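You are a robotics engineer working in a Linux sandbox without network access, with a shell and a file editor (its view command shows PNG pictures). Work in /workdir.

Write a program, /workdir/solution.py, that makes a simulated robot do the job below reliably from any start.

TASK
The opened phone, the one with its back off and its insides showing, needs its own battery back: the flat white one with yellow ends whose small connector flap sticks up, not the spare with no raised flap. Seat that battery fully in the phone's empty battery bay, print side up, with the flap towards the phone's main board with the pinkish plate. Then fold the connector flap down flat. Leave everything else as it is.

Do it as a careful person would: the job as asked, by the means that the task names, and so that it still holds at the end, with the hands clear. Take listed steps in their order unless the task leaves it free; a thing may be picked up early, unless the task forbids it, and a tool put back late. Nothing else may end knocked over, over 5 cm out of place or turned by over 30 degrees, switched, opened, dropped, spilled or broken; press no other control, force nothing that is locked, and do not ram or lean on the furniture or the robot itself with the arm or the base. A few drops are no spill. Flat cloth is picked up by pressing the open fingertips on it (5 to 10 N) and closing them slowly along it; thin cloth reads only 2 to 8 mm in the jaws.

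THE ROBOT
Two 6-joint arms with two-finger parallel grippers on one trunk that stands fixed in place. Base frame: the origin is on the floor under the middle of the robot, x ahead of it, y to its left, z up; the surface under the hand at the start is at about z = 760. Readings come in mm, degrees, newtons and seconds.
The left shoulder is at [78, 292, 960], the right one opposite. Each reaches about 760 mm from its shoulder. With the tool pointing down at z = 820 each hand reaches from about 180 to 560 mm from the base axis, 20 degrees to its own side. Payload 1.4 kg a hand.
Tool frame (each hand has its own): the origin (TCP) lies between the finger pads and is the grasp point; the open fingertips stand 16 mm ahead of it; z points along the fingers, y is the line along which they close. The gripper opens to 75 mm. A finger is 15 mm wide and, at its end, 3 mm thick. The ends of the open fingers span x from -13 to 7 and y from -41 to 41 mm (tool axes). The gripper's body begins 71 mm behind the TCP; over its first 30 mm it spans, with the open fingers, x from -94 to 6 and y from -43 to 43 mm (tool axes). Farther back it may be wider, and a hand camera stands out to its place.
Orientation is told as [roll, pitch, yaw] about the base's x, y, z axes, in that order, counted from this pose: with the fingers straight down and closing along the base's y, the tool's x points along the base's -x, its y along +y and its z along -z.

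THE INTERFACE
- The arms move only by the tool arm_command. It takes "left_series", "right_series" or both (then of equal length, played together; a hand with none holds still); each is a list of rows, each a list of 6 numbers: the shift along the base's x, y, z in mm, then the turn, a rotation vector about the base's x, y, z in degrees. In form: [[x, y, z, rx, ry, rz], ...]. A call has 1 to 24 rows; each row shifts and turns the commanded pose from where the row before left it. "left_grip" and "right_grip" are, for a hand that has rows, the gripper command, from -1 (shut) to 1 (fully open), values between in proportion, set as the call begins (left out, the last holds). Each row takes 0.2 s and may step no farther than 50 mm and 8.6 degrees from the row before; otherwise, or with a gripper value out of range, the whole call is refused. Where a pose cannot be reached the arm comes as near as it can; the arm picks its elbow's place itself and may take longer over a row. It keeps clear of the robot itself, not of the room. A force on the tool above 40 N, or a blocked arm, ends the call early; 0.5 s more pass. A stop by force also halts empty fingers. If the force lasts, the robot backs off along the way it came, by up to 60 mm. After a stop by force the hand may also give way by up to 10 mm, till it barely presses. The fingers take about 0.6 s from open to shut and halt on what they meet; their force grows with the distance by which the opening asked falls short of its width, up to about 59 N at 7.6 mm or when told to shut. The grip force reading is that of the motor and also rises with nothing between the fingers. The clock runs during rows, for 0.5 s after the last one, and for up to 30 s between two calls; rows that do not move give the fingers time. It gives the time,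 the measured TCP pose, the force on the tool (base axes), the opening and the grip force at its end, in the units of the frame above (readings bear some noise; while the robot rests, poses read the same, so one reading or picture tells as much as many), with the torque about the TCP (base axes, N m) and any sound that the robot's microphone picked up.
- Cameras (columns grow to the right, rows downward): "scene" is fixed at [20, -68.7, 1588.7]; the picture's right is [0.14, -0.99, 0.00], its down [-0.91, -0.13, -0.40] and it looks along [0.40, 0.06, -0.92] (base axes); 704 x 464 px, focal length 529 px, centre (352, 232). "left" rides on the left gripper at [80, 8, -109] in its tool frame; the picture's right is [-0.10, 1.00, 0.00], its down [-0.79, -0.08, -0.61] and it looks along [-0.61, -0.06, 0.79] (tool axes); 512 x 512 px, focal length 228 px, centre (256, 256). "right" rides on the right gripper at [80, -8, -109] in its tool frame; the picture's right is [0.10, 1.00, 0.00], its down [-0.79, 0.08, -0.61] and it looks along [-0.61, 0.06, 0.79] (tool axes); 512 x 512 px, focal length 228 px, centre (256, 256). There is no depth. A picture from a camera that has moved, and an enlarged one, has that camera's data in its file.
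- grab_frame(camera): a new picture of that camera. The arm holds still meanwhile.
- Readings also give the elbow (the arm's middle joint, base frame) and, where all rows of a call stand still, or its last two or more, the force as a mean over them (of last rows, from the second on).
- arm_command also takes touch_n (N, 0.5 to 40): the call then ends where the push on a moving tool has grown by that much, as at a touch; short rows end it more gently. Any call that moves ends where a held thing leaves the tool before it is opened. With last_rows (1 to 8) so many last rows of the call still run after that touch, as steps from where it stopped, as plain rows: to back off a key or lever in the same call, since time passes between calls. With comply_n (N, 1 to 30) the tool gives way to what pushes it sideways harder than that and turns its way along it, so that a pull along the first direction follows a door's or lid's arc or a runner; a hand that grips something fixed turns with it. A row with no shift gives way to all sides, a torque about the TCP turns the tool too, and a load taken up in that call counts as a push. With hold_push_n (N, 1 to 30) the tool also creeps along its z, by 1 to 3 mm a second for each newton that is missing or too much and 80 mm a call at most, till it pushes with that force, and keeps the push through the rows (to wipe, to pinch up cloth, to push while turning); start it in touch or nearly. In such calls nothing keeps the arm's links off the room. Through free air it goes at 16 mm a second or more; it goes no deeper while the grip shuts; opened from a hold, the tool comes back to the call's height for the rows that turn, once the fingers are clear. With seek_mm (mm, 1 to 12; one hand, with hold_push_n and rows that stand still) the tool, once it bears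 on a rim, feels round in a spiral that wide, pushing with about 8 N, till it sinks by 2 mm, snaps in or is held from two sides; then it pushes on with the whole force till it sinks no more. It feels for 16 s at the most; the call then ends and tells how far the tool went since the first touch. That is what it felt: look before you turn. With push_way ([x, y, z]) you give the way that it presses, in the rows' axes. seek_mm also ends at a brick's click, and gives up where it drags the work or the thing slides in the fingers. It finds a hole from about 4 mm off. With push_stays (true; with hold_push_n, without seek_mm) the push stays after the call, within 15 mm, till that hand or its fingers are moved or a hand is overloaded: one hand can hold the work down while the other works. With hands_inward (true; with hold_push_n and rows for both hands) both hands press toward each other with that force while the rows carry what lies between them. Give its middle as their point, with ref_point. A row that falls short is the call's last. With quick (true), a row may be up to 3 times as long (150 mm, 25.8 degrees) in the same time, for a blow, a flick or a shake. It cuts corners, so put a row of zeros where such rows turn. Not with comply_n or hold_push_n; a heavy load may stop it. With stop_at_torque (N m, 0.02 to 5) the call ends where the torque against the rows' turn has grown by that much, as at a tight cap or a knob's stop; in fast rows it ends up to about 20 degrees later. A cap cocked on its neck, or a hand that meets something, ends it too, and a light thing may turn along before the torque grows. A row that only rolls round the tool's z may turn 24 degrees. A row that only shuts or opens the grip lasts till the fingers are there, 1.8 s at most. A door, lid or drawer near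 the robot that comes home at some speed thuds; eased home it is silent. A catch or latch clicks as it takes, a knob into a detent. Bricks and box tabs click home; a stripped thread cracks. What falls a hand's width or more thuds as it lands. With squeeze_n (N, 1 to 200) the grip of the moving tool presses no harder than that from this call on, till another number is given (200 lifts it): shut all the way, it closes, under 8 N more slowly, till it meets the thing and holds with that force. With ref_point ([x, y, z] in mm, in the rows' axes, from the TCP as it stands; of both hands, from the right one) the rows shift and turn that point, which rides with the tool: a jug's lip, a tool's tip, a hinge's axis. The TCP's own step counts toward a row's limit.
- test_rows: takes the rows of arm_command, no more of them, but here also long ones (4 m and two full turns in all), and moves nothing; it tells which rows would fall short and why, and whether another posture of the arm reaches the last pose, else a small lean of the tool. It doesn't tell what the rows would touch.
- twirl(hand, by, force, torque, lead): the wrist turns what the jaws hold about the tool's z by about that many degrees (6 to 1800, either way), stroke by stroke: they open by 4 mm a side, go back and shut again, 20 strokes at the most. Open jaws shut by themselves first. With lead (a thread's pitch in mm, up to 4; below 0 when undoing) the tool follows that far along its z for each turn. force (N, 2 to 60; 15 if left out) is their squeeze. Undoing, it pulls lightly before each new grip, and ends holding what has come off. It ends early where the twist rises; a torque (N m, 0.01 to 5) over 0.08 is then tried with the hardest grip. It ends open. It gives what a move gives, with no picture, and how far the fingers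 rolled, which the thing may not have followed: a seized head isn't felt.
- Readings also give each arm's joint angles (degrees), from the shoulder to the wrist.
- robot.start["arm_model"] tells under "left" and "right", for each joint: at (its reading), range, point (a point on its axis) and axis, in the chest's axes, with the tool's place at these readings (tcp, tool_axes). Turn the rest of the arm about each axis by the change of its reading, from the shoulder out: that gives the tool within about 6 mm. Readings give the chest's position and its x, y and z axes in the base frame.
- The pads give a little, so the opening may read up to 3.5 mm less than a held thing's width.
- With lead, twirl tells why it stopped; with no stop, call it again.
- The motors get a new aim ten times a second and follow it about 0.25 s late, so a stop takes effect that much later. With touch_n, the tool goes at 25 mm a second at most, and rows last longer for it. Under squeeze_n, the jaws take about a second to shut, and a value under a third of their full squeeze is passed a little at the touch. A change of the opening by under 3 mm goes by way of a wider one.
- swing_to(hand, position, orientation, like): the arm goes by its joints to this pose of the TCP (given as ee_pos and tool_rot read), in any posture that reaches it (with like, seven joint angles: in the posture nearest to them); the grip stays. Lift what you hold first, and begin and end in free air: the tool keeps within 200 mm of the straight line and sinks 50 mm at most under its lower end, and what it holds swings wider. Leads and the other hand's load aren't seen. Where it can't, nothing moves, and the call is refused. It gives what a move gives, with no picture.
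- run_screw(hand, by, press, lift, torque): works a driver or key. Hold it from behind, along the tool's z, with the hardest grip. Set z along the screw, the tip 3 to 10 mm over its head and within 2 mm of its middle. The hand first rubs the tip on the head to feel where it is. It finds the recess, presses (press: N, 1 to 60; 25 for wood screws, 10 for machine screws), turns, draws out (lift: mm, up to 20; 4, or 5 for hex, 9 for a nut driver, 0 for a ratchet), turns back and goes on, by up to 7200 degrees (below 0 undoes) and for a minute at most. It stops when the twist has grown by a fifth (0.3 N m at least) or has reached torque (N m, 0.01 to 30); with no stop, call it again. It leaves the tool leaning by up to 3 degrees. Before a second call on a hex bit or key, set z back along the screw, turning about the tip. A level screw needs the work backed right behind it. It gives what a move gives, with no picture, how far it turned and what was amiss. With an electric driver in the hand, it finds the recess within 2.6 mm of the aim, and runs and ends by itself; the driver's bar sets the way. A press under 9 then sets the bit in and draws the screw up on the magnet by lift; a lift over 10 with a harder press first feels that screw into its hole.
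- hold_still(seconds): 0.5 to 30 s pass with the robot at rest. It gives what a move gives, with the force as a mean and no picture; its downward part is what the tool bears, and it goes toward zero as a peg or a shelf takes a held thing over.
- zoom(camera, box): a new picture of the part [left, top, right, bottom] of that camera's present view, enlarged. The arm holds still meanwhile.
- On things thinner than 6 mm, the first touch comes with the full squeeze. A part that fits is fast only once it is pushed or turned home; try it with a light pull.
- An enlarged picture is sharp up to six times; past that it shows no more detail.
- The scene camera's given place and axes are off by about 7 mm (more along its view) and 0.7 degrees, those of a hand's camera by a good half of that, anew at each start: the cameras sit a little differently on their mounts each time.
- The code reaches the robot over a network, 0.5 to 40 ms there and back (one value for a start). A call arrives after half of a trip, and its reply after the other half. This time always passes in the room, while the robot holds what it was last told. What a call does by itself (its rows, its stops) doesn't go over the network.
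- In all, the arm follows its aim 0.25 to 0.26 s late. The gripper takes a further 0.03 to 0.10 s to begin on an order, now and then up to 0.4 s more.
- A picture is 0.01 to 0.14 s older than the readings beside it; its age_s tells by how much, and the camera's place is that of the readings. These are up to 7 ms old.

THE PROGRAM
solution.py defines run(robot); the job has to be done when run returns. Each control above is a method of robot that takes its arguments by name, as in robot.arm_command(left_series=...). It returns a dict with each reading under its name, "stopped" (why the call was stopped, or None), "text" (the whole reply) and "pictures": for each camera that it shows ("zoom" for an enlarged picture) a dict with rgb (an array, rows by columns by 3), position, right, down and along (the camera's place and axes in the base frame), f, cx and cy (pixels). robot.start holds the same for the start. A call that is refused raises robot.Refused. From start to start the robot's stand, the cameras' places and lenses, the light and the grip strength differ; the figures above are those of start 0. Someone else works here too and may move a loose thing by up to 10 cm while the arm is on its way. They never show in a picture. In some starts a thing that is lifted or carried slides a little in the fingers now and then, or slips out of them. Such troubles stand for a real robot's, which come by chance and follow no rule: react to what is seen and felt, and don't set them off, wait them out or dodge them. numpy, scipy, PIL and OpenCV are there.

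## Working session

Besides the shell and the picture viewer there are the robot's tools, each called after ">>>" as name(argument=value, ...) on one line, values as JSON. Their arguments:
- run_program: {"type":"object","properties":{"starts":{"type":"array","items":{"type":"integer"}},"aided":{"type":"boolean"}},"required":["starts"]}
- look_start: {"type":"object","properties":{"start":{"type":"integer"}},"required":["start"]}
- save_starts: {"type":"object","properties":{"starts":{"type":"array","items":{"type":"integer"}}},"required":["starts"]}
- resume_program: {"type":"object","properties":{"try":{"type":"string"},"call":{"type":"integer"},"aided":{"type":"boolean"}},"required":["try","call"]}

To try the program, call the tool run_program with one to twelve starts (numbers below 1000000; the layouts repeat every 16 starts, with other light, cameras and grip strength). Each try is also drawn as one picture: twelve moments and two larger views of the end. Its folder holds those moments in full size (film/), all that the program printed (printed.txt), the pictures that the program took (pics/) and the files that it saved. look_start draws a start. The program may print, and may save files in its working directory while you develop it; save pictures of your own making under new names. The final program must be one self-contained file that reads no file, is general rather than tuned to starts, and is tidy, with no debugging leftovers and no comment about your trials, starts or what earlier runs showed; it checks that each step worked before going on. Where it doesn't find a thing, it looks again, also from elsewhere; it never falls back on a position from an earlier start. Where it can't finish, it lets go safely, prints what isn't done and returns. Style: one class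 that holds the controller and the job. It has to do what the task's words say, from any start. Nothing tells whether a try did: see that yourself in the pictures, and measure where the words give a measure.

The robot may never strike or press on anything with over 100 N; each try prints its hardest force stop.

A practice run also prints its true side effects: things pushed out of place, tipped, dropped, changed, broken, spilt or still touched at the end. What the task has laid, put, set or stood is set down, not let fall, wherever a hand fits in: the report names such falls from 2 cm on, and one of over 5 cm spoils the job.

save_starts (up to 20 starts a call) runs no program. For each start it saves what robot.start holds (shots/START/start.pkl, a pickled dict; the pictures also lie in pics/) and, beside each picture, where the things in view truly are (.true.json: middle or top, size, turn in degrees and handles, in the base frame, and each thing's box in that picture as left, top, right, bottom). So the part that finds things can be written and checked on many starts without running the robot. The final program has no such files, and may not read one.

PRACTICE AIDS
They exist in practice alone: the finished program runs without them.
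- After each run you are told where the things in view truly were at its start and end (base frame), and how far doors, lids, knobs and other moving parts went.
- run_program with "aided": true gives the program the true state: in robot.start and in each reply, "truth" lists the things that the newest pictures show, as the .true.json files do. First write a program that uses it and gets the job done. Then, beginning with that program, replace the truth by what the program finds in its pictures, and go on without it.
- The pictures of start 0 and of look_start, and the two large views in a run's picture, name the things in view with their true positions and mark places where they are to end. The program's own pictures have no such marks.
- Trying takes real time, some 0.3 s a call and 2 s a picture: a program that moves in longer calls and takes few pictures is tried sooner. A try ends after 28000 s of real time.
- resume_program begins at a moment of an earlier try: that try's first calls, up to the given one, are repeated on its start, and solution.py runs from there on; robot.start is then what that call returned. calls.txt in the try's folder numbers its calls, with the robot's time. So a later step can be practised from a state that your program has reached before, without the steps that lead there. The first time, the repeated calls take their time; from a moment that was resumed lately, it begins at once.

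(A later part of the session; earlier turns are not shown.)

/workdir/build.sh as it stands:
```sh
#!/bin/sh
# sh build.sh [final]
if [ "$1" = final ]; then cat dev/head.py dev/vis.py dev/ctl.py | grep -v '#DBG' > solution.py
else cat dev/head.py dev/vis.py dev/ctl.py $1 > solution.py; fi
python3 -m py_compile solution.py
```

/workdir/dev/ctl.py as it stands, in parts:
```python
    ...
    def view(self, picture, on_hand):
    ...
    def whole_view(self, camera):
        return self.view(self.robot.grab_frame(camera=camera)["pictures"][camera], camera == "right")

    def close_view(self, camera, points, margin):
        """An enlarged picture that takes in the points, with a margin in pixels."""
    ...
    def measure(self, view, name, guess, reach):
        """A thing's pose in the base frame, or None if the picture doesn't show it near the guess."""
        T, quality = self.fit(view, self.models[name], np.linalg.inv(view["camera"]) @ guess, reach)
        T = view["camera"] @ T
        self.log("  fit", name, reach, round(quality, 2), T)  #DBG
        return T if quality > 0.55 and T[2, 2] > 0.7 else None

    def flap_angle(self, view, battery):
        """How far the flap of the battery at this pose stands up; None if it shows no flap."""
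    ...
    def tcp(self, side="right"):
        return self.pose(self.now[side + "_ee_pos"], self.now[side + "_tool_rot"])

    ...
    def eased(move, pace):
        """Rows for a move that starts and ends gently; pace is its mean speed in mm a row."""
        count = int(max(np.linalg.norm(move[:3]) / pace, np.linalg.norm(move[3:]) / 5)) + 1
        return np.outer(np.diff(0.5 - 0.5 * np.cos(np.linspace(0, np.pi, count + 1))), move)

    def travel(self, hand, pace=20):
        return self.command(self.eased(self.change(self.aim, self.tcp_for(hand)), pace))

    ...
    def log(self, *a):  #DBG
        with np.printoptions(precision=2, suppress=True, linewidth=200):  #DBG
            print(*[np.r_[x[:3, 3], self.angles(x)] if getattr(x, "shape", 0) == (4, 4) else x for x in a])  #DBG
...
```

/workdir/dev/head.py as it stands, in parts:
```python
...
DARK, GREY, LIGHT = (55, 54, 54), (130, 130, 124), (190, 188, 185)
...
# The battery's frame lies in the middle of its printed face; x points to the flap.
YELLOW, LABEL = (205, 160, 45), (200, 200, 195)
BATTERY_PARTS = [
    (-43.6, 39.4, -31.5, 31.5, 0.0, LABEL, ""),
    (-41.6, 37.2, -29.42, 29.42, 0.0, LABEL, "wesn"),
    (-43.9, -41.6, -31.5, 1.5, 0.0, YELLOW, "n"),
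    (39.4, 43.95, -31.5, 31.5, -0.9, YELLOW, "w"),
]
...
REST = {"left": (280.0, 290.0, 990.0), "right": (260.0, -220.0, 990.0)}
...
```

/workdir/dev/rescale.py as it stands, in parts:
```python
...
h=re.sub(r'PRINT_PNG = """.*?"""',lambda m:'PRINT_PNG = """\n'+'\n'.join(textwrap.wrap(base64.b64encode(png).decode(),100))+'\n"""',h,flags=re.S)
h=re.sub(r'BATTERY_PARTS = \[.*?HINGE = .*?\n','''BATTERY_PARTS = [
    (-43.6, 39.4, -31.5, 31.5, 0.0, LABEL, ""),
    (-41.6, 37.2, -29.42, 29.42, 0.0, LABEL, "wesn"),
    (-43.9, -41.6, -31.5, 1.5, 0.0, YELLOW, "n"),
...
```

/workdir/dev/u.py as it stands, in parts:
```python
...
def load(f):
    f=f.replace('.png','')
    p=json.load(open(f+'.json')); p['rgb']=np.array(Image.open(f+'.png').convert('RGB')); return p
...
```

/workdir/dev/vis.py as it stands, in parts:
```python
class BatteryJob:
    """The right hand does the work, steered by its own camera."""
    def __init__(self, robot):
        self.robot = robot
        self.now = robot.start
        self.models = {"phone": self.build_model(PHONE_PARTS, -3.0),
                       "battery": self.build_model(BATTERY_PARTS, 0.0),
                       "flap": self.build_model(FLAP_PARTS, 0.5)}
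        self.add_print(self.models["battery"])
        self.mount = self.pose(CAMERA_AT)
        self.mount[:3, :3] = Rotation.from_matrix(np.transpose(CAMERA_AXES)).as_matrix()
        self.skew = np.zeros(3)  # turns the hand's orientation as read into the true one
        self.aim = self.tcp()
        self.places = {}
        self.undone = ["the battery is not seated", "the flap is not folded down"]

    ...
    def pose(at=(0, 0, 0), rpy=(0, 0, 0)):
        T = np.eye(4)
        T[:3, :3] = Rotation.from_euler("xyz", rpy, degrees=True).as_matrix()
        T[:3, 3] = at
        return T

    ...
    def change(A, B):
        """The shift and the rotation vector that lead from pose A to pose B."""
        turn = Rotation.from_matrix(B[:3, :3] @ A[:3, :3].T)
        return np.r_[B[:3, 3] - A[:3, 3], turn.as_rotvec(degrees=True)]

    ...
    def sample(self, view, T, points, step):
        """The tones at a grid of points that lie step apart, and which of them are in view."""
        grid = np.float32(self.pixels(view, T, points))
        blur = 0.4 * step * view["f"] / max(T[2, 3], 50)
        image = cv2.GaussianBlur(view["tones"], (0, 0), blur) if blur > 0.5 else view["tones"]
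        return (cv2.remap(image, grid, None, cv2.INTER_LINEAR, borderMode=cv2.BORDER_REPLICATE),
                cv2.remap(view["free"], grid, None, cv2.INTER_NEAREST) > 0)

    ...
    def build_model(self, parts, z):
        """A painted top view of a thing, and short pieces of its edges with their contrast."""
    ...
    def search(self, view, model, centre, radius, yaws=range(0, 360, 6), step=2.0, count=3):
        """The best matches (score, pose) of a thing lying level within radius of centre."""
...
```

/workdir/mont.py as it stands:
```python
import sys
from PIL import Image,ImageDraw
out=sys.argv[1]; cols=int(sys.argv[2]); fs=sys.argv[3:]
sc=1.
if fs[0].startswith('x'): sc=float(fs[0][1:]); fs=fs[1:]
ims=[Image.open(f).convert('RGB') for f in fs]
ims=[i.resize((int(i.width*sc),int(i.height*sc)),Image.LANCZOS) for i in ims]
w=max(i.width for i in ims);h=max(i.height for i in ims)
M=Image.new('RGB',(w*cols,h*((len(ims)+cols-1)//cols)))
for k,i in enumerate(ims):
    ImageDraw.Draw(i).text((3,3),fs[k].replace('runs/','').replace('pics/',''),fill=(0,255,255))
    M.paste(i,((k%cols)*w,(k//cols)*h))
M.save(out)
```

```bash
cd /workdir && python3 - <<'E'
import json,pickle,numpy as np
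for s in range(16):
    for c in ('scene','left','right'):
        for t in json.load(open(f'shots/{s}/pics/000_{c}.true.json'))['things']:
            if 'batter' in t['name']: print(s,c,t)
st=pickle.load(open('shots/0/start.pkl','rb')); print(st['arm_model']['right']['range'], [k for k in st])
E
cat > dev/e6.py <<'E'

def run(robot):
    J=BatteryJob(robot); J.trace=lambda:0
    move = J.change(J.tcp("left"), J.pose(REST["left"]))
    J.now = robot.arm_command(left_series=J.eased(move, 25).tolist())
    J.travel(J.pose((260,-120,1000)))
    J.travel(J.pose((240,-20,1000)))
    J.whole_view('scene')
    J.close_view('scene',[(650,-420,765)],50)
    J.whole_view('left')
    print(' '*1500)
E
sh build.sh dev/e6.py
```

```text
0 scene {'name': 'battery connector', 'centre': [493.0, -25.0, 788.0], 'handles': [[494.0, -25.0, 789.0]], 'moves': 'turns', 'axis': [0.27, -0.96, -0.03], 'pivot': [490.0, -26.0, 784.0], 'now': 40.0, 'shut_open': [0.0, 70.0]}
0 left {'name': 'battery connector', 'centre': [493.0, -25.0, 788.0], 'handles': [[494.0, -25.0, 789.0]], 'moves': 'turns', 'axis': [0.27, -0.96, -0.03], 'pivot': [490.0, -26.0, 784.0], 'now': 40.0, 'shut_open': [0.0, 70.0]}
0 right {'name': 'battery connector', 'centre': [493.0, -25.0, 788.0], 'handles': [[494.0, -25.0, 789.0]], 'moves': 'turns', 'axis': [0.27, -0.96, -0.03], 'pivot': [490.0, -26.0, 784.0], 'now': 40.0, 'shut_open': [0.0, 70.0], 'box': [361, 278, 368, 284]}
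1 scene {'name': 'battery connector', 'centre': [493.0, 25.0, 788.0], 'handles': [[494.0, 25.0, 789.0]], 'moves': 'turns', 'axis': [0.27, -0.96, -0.03], 'pivot': [490.0, 24.0, 784.0], 'now': 40.0, 'shut_open': [0.0, 70.0], 'box': [483, 203, 491, 210]}
1 left {'name': 'battery connector', 'centre': [493.0, 25.0, 788.0], 'handles': [[494.0, 25.0, 789.0]], 'moves': 'turns', 'axis': [0.27, -0.96, -0.03], 'pivot': [490.0, 24.0, 784.0], 'now': 40.0, 'shut_open': [0.0, 70.0]}
1 right {'name': 'battery connector', 'centre': [493.0, 25.0, 788.0], 'handles': [[494.0, 25.0, 789.0]], 'moves': 'turns', 'axis': [0.27, -0.96, -0.03], 'pivot': [490.0, 24.0, 784.0], 'now': 40.0, 'shut_open': [0.0, 70.0]}
2 scene {'name': 'battery connector', 'centre': [543.0, 25.0, 788.0], 'handles': [[544.0, 25.0, 789.0]], 'moves': 'turns', 'axis': [0.27, -0.96, -0.03], 'pivot': [540.0, 24.0, 784.0], 'now': 40.0, 'shut_open': [0.0, 70.0], 'box': [218, 178, 225, 185]}
2 left {'name': 'battery connector', 'centre': [543.0, 25.0, 788.0], 'handles': [[544.0, 25.0, 789.0]], 'moves': 'turns', 'axis': [0.27, -0.96, -0.03], 'pivot': [540.0, 24.0, 784.0], 'now': 40.0, 'shut_open': [0.0, 70.0]}
2 right {'name': 'battery connector', 'centre': [543.0, 25.0, 788.0], 'handles': [[544.0, 25.0, 789.0]], 'moves': 'turns', 'axis': [0.27, -0.96, -0.03], 'pivot': [540.0, 24.0, 784.0], 'now': 40.0, 'shut_open': [0.0, 70.0]}
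3 scene {'name': 'battery connector', 'centre': [493.0, -25.0, 788.0], 'handles': [[494.0, -25.0, 789.0]], 'moves': 'turns', 'axis': [0.27, -0.96, -0.03], 'pivot': [490.0, -26.0, 784.0], 'now': 40.0, 'shut_open': [0.0, 70.0], 'box': [215, 210, 221, 218]}
3 left {'name': 'battery connector', 'centre': [493.0, -25.0, 788.0], 'handles': [[494.0, -25.0, 789.0]], 'moves': 'turns', 'axis': [0.27, -0.96, -0.03], 'pivot': [490.0, -26.0, 784.0], 'now': 40.0, 'shut_open': [0.0, 70.0], 'box': [125, 265, 131, 272]}
3 right {'name': 'battery connector', 'centre': [493.0, -25.0, 788.0], 'handles': [[494.0, -25.0, 789.0]], 'moves': 'turns', 'axis': [0.27, -0.96, -0.03], 'pivot': [490.0, -26.0, 784.0], 'now': 40.0, 'shut_open': [0.0, 70.0]}
4 scene {'name': 'battery connector', 'centre': [493.0, 25.0, 788.0], 'handles': [[494.0, 25.0, 789.0]], 'moves': 'turns', 'axis': [0.27, -0.96, -0.03], 'pivot': [490.0, 24.0, 784.0], 'now': 40.0, 'shut_open': [0.0, 70.0]}
4 left {'name': 'battery connector', 'centre': [493.0, 25.0, 788.0], 'handles': [[494.0, 25.0, 789.0]], 'moves': 'turns', 'axis': [0.27, -0.96, -0.03], 'pivot': [490.0, 24.0, 784.0], 'now': 40.0, 'shut_open': [0.0, 70.0]}
4 right {'name': 'battery connector', 'centre': [493.0, 25.0, 788.0], 'handles': [[494.0, 25.0, 789.0]], 'moves': 'turns', 'axis': [0.27, -0.96, -0.03], 'pivot': [490.0, 24.0, 784.0], 'now': 40.0, 'shut_open': [0.0, 70.0], 'box': [356, 256, 362, 262]}
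5 scene {'name': 'battery connector', 'centre': [543.0, 25.0, 788.0], 'handles': [[544.0, 25.0, 789.0]], 'moves': 'turns', 'axis': [0.27, -0.96, -0.03], 'pivot': [540.0, 24.0, 784.0], 'now': 40.0, 'shut_open': [0.0, 70.0], 'box': [238, 146, 245, 154]}
5 left {'name': 'battery connector', 'centre': [543.0, 25.0, 788.0], 'handles': [[544.0, 25.0, 789.0]], 'moves': 'turns', 'axis': [0.27, -0.96, -0.03], 'pivot': [540.0, 24.0, 784.0], 'now': 40.0, 'shut_open': [0.0, 70.0]}
5 right {'name': 'battery connector', 'centre': [543.0, 25.0, 788.0], 'handles': [[544.0, 25.0, 789.0]], 'moves': 'turns', 'axis': [0.27, -0.96, -0.03], 'pivot': [540.0, 24.0, 784.0], 'now': 40.0, 'shut_open': [0.0, 70.0]}
6 scene {'name': 'battery connector', 'centre': [493.0, -25.0, 788.0], 'handles': [[494.0, -25.0, 789.0]], 'moves': 'turns', 'axis': [0.27, -0.96, -0.03], 'pivot': [490.0, -26.0, 784.0], 'now': 40.0, 'shut_open': [0.0, 70.0], 'box': [189, 254, 195, 261]}
6 left {'name': 'battery connector', 'centre': [493.0, -25.0, 788.0], 'handles': [[494.0, -25.0, 789.0]], 'moves': 'turns', 'axis': [0.27, -0.96, -0.03], 'pivot': [490.0, -26.0, 784.0], 'now': 40.0, 'shut_open': [0.0, 70.0]}
6 right {'name': 'battery connector', 'centre': [493.0, -25.0, 788.0], 'handles': [[494.0, -25.0, 789.0]], 'moves': 'turns', 'axis': [0.27, -0.96, -0.03], 'pivot': [490.0, -26.0, 784.0], 'now': 40.0, 'shut_open': [0.0, 70.0]}
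7 scene {'name': 'battery connector', 'centre': [493.0, 25.0, 788.0], 'handles': [[494.0, 25.0, 789.0]], 'moves': 'turns', 'axis': [0.27, -0.96, -0.03], 'pivot': [490.0, 24.0, 784.0], 'now': 40.0, 'shut_open': [0.0, 70.0]}
7 left {'name': 'battery connector', 'centre': [493.0, 25.0, 788.0], 'handles': [[494.0, 25.0, 789.0]], 'moves': 'turns', 'axis': [0.27, -0.96, -0.03], 'pivot': [490.0, 24.0, 784.0], 'now': 40.0, 'shut_open': [0.0, 70.0]}
7 right {'name': 'battery connector', 'centre': [493.0, 25.0, 788.0], 'handles': [[494.0, 25.0, 789.0]], 'moves': 'turns', 'axis': [0.27, -0.96, -0.03], 'pivot': [490.0, 24.0, 784.0], 'now': 40.0, 'shut_open': [0.0, 70.0], 'box': [361, 252, 368, 259]}
9 scene {'name': 'battery connector', 'centre': [493.0, -25.0, 788.0], 'handles': [[494.0, -25.0, 789.0]], 'moves': 'turns', 'axis': [0.27, -0.96, -0.03], 'pivot': [490.0, -26.0, 784.0], 'now': 40.0, 'shut_open': [0.0, 70.0], 'box': [448, 150, 456, 158]}
9 left {'name': 'battery connector', 'centre': [493.0, -25.0, 788.0], 'handles': [[494.0, -25.0, 789.0]], 'moves': 'turns', 'axis': [0.27, -0.96, -0.03], 'pivot': [490.0, -26.0, 784.0], 'now': 40.0, 'shut_open': [0.0, 70.0]}
9 right {'name': 'battery connector', 'centre': [493.0, -25.0, 788.0], 'handles': [[494.0, -25.0, 789.0]], 'moves': 'turns', 'axis': [0.27, -0.96, -0.03], 'pivot': [490.0, -26.0, 784.0], 'now': 40.0, 'shut_open': [0.0, 70.0]}
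10 scene {'name': 'battery connector', 'centre': [493.0, 25.0, 788.0], 'handles': [[494.0, 25.0, 789.0]], 'moves': 'turns', 'axis': [0.27, -0.96, -0.03], 'pivot': [490.0, 24.0, 784.0], 'now': 40.0, 'shut_open': [0.0, 70.0], 'box': [239, 205, 246, 213]}
10 left {'name': 'battery connector', 'centre': [493.0, 25.0, 788.0], 'handles': [[494.0, 25.0, 789.0]], 'moves': 'turns', 'axis': [0.27, -0.96, -0.03], 'pivot': [490.0, 24.0, 784.0], 'now': 40.0, 'shut_open': [0.0, 70.0]}
10 right {'name': 'battery connector', 'centre': [493.0, 25.0, 788.0], 'handles': [[494.0, 25.0, 789.0]], 'moves': 'turns', 'axis': [0.27, -0.96, -0.03], 'pivot': [490.0, 24.0, 784.0], 'now': 40.0, 'shut_open': [0.0, 70.0]}
11 scene {'name': 'battery connector', 'centre': [543.0, 25.0, 788.0], 'handles': [[544.0, 25.0, 789.0]], 'moves': 'turns', 'axis': [0.27, -0.96, -0.03], 'pivot': [540.0, 24.0, 784.0], 'now': 40.0, 'shut_open': [0.0, 70.0], 'box': [481, 189, 489, 197]}
11 left {'name': 'battery connector', 'centre': [543.0, 25.0, 788.0], 'handles': [[544.0, 25.0, 789.0]], 'moves': 'turns', 'axis': [0.27, -0.96, -0.03], 'pivot': [540.0, 24.0, 784.0], 'now': 40.0, 'shut_open': [0.0, 70.0]}
11 right {'name': 'battery connector', 'centre': [543.0, 25.0, 788.0], 'handles': [[544.0, 25.0, 789.0]], 'moves': 'turns', 'axis': [0.27, -0.96, -0.03], 'pivot': [540.0, 24.0, 784.0], 'now': 40.0, 'shut_open': [0.0, 70.0]}
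14 scene {'name': 'battery connector', 'centre': [543.0, 25.0, 788.0], 'handles': [[544.0, 25.0, 789.0]], 'moves': 'turns', 'axis': [0.27, -0.96, -0.03], 'pivot': [540.0, 24.0, 784.0], 'now': 40.0, 'shut_open': [0.0, 70.0], 'box': [249, 161, 256, 168]}
14 left {'name': 'battery connector', 'centre': [543.0, 25.0, 788.0], 'handles': [[544.0, 25.0, 789.0]], 'moves': 'turns', 'axis': [0.27, -0.96, -0.03], 'pivot': [540.0, 24.0, 784.0], 'now': 40.0, 'shut_open': [0.0, 70.0]}
14 right {'name': 'battery connector', 'centre': [543.0, 25.0, 788.0], 'handles': [[544.0, 25.0, 789.0]], 'moves': 'turns', 'axis': [0.27, -0.96, -0.03], 'pivot': [540.0, 24.0, 784.0], 'now': 40.0, 'shut_open': [0.0, 70.0]}
[[-148.0, 173.0], [-88.0, 118.0], [0.0, 0.0], [2.0, 175.0], [-88.0, 88.0], [2.0, 178.0], [-118.0, 118.0]] ['stopped', 'text', 'clock', 'left_ee_pos', 'left_tool_rot', 'left_ft_force', 'left_ft_torque', 'left_finger_gap', 'left_finger_force', 'left_joint angles', 'left_elbow', 'right_ee_pos', 'right_tool_rot', 'right_ft_force', 'right_ft_torque', 'right_finger_gap', 'right_finger_force', 'right_joint angles', 'right_elbow', 'chest position', 'chest axes', 'pictures', 'arm_model']
```

>>> run_program(starts=[8])

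```text
start 8: the program ran to its end; ended at 5 s after 6 calls; force stops 0; side effects: none; picture: runs/009_start8/film.png
truly, at the start (base frame, mm): opened phone middle [350.0, 37.0, 766.0], turned -101.0 degrees; glue tube cap middle [323.0, -136.0, 772.0], turned -171.0 degrees; dark blue phone middle [503.0, -142.0, 903.0], turned -120.0 degrees; multimeter hold button middle [371.0, -208.0, 799.0], slid to -0.0 (shut 0.0, open 2.0); multimeter dial middle [341.0, -225.0, 801.0], turned to 0.0 degrees (shut 0.0, open 225.0); black test lead middle [263.0, -212.0, 787.0]; screen glue tube middle [388.0, -125.0, 771.0], turned -171.0 degrees; black test probe middle [384.0, -179.0, 769.0], turned 179.0 degrees; multimeter light button middle [368.0, -247.0, 799.0], slid to -0.0 (shut 0.0, open 2.0); multimeter middle [347.0, -226.0, 787.0], turned -95.0 degrees; red test probe middle [404.0, -158.0, 766.0], turned -160.0 degrees; screen film middle [351.0, 42.0, 762.0], turned -101.0 degrees; looped white cable middle [433.0, -56.0, 770.0]; brass nozzle middle [428.0, -168.0, 766.0], turned -134.0 degrees; flux tin middle [449.0, -66.0, 768.0], turned -90.0 degrees; red rubber work mat middle [389.0, 35.0, 761.0], turned -90.0 degrees
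truly, at the end (base frame, mm): opened phone middle [350.0, 37.0, 766.0], turned -101.0 degrees; solder reel middle [425.0, 283.0, 778.0], turned -90.0 degrees; screen film middle [351.0, 42.0, 762.0], turned -101.0 degrees; glue tube cap middle [323.0, -136.0, 772.0], turned -171.0 degrees; steel shim middle [457.0, 317.0, 761.0], turned -89.0 degrees; black USB plug middle [471.0, 313.0, 765.0], turned 55.0 degrees; red rubber work mat middle [389.0, 35.0, 761.0], turned -90.0 degrees; old grey cable middle [469.0, 358.0, 763.0]; black test lead middle [263.0, -212.0, 787.0]; screen glue tube middle [388.0, -125.0, 771.0], turned -171.0 degrees; cut-off black phone plug middle [481.0, 362.0, 763.0], turned -73.0 degrees; heat tape roll middle [497.0, 311.0, 766.0], turned -90.0 degrees; sleeved phone display middle [514.0, 257.0, 782.0], turned -147.0 degrees; dark blue phone middle [503.0, -142.0, 903.0], turned -120.0 degrees; looped white cable middle [433.0, -56.0, 770.0]; multimeter dial middle [341.0, -225.0, 801.0], turned to 0.0 degrees (shut 0.0, open 225.0)
truly, parts that move: multimeter hold button slides from 0 (shut) to 2 (open) mm: -0 at the start, -0 to -0 on the way, -0 at the end; multimeter dial turns from 0 (shut) to 225 (open) degrees: 0 at the start, 0 to 0 on the way, 0 at the end; multimeter light button slides from 0 (shut) to 2 (open) mm: -0 at the start, -0 to -0 on the way, -0 at the end; left mouse button turns from 0 (shut) to 1 (open) degrees: -0 at the start, -0 to -0 on the way, -0 at the end
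```

```bash
cd /workdir && ls runs/009_start8/pics; python3 mont.py pics/a.png 2 runs/009_start8/pics/00[4-6]*.png
```

```text
000_left.json
000_left.png
000_right.json
000_right.png
000_scene.json
000_scene.png
004_scene.json
004_scene.png
005_zoom.json
005_zoom.png
006_left.json
006_left.png
```

View /workdir/pics/a.png

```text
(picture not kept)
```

```bash
cd /workdir && python3 - <<'E'
import re
h=open('dev/head.py').read()
h=re.sub(r'HINGE = .*?\n\]\n','''# The flap's frame lies on its hinge; x points to the plug at its end.
HINGE = (43.8, -3.0, 0.5)
FLAP_PARTS = [
    (0.3, 4.0, -3.4, 3.4, 0.5, DARK),
    (4.3, 8.3, -4.5, -2.8, 1.0, GOLD),
    (4.3, 8.3, -2.8, 2.8, 1.0, (120, 120, 120)),
    (4.3, 8.3, 2.8, 4.5, 1.0, GOLD),
]
''',h,count=1,flags=re.S)
h=h.replace('YELLOW, LABEL = (205, 160, 45), (200, 200, 195)','YELLOW, LABEL, GOLD = (205, 160, 45), (200, 200, 195), (185, 135, 65)')
open('dev/head.py','w').write(h)
v=open('dev/vis.py').read()
v=v.replace('''"battery": self.build_model(BATTERY_PARTS, 0.0),
                       "flap": self.build_model(FLAP_PARTS, 0.5)}''','''"battery": self.build_model(BATTERY_PARTS, 0.0)}''')
open('dev/vis.py','w').write(v)
c=open('dev/ctl.py').read()
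c=re.sub(r'    def flap_angle.*?\n\n','''    def flap_match(self, view, battery):
        """How well the battery at this pose shows a flap that lies flat, and one that stands up."""
        share = (np.arange(12) + 0.5) / 12
        points = np.vstack([np.dstack(np.meshgrid(x0 + share * (x1 - x0), y0 + share * (y1 - y0), z))
                            for x0, x1, y0, y1, z, _ in FLAP_PARTS])
        paint = np.vstack([np.tile(self.tones(part[5]), (12, 12, 1)) for part in FLAP_PARTS])
        angles, scores = np.arange(-4, 72, 2), []
        for angle in angles:
            T = np.linalg.inv(view["camera"]) @ battery @ self.pose(HINGE, (0, -angle, 0))
            tones, free = self.sample(view, T, points, 0)
            scores.append(free.all() * cv2.matchTemplate(tones, paint, cv2.TM_CCOEFF_NORMED)[0, 0])
        scores = np.array(scores)
        self.log("  flap", angles[scores.argmax()], scores[angles <= 4].max().round(2), scores[angles > 4].max().round(2))  #DBG
        return scores[angles <= 4].max(), scores[angles > 4].max()

''',c,count=1,flags=re.S)
open('dev/ctl.py','w').write(c)
E
sh build.sh; cat > dev/t4.py <<'E'
import sys,pickle; sys.path.insert(0,'.'); sys.path.insert(0,'dev')
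from solution import *
from u import *
from numpy.linalg import inv
np.set_printoptions(precision=2,suppress=True,linewidth=200)
class Rb:
    start=pickle.load(open('shots/0/start.pkl','rb'))
J=BatteryJob(Rb())
v=J.view(load('runs/009_start8/pics/004_scene'),False); z=J.view(load('runs/009_start8/pics/005_zoom'),False)
for s,T in J.search(v,J.models['battery'],(780,-480,770),150):
    J.log(s,T); M=J.measure(z,'battery',T,12)
    if M is not None: J.flap_match(z,M)
for s in range(16):
    p=pickle.load(open(f'shots/{s}/start.pkl','rb'))['pictures']['scene']; print(s,np.array(p['position']),p['f'])
E
python3 dev/t4.py
```

```text
0.770704984664917 [ 740.51 -457.72  770.      0.      0.    102.  ]
  fit battery 12 0.97 [ 731.67 -452.49  781.88   -0.89    0.34  100.14]
  flap 0 0.91 0.79
0.7123687267303467 [ 651.31 -381.1   770.      0.      0.   -150.  ]
  fit battery 12 0.0 [ 651.85 -380.92  771.23   -0.19    0.01 -149.58]
0.6504224538803101 [ 720.67 -374.02  770.      0.      0.    -78.  ]
  fit battery 12 0.0 [ 721.11 -373.3   771.75   -0.17    0.85  -77.72]
0 [  20.   -68.7 1588.7] 528.7
1 [ 159.5 -126.5 1611.1] 637.4
2 [ 242.4  130.3 1622.1] 637.4
3 [ 184.5  195.5 1610.9] 637.4
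4 [  19.6   99.8 1584.3] 539.2
5 [ 245.   102.9 1627.4] 637.4
6 [ 279.1   53.2 1631.3] 637.4
7 [ 103.5  131.8 1606.9] 581.3
8 [  89.8  -45.8 1595.2] 534.2
9 [ 224.8  -81.8 1637.3] 637.4
10 [  71.9  210.1 1579.7] 637.4
11 [ 253.2  -79.3 1625.4] 637.4
12 [ 148.9   41.5 1626.5] 496.3
13 [ 168.8  114.9 1974.3] 637.4
14 [ 173.8  140.5 1613.2] 637.4
15 [  91.3  163.1 1587.2] 617.6
```

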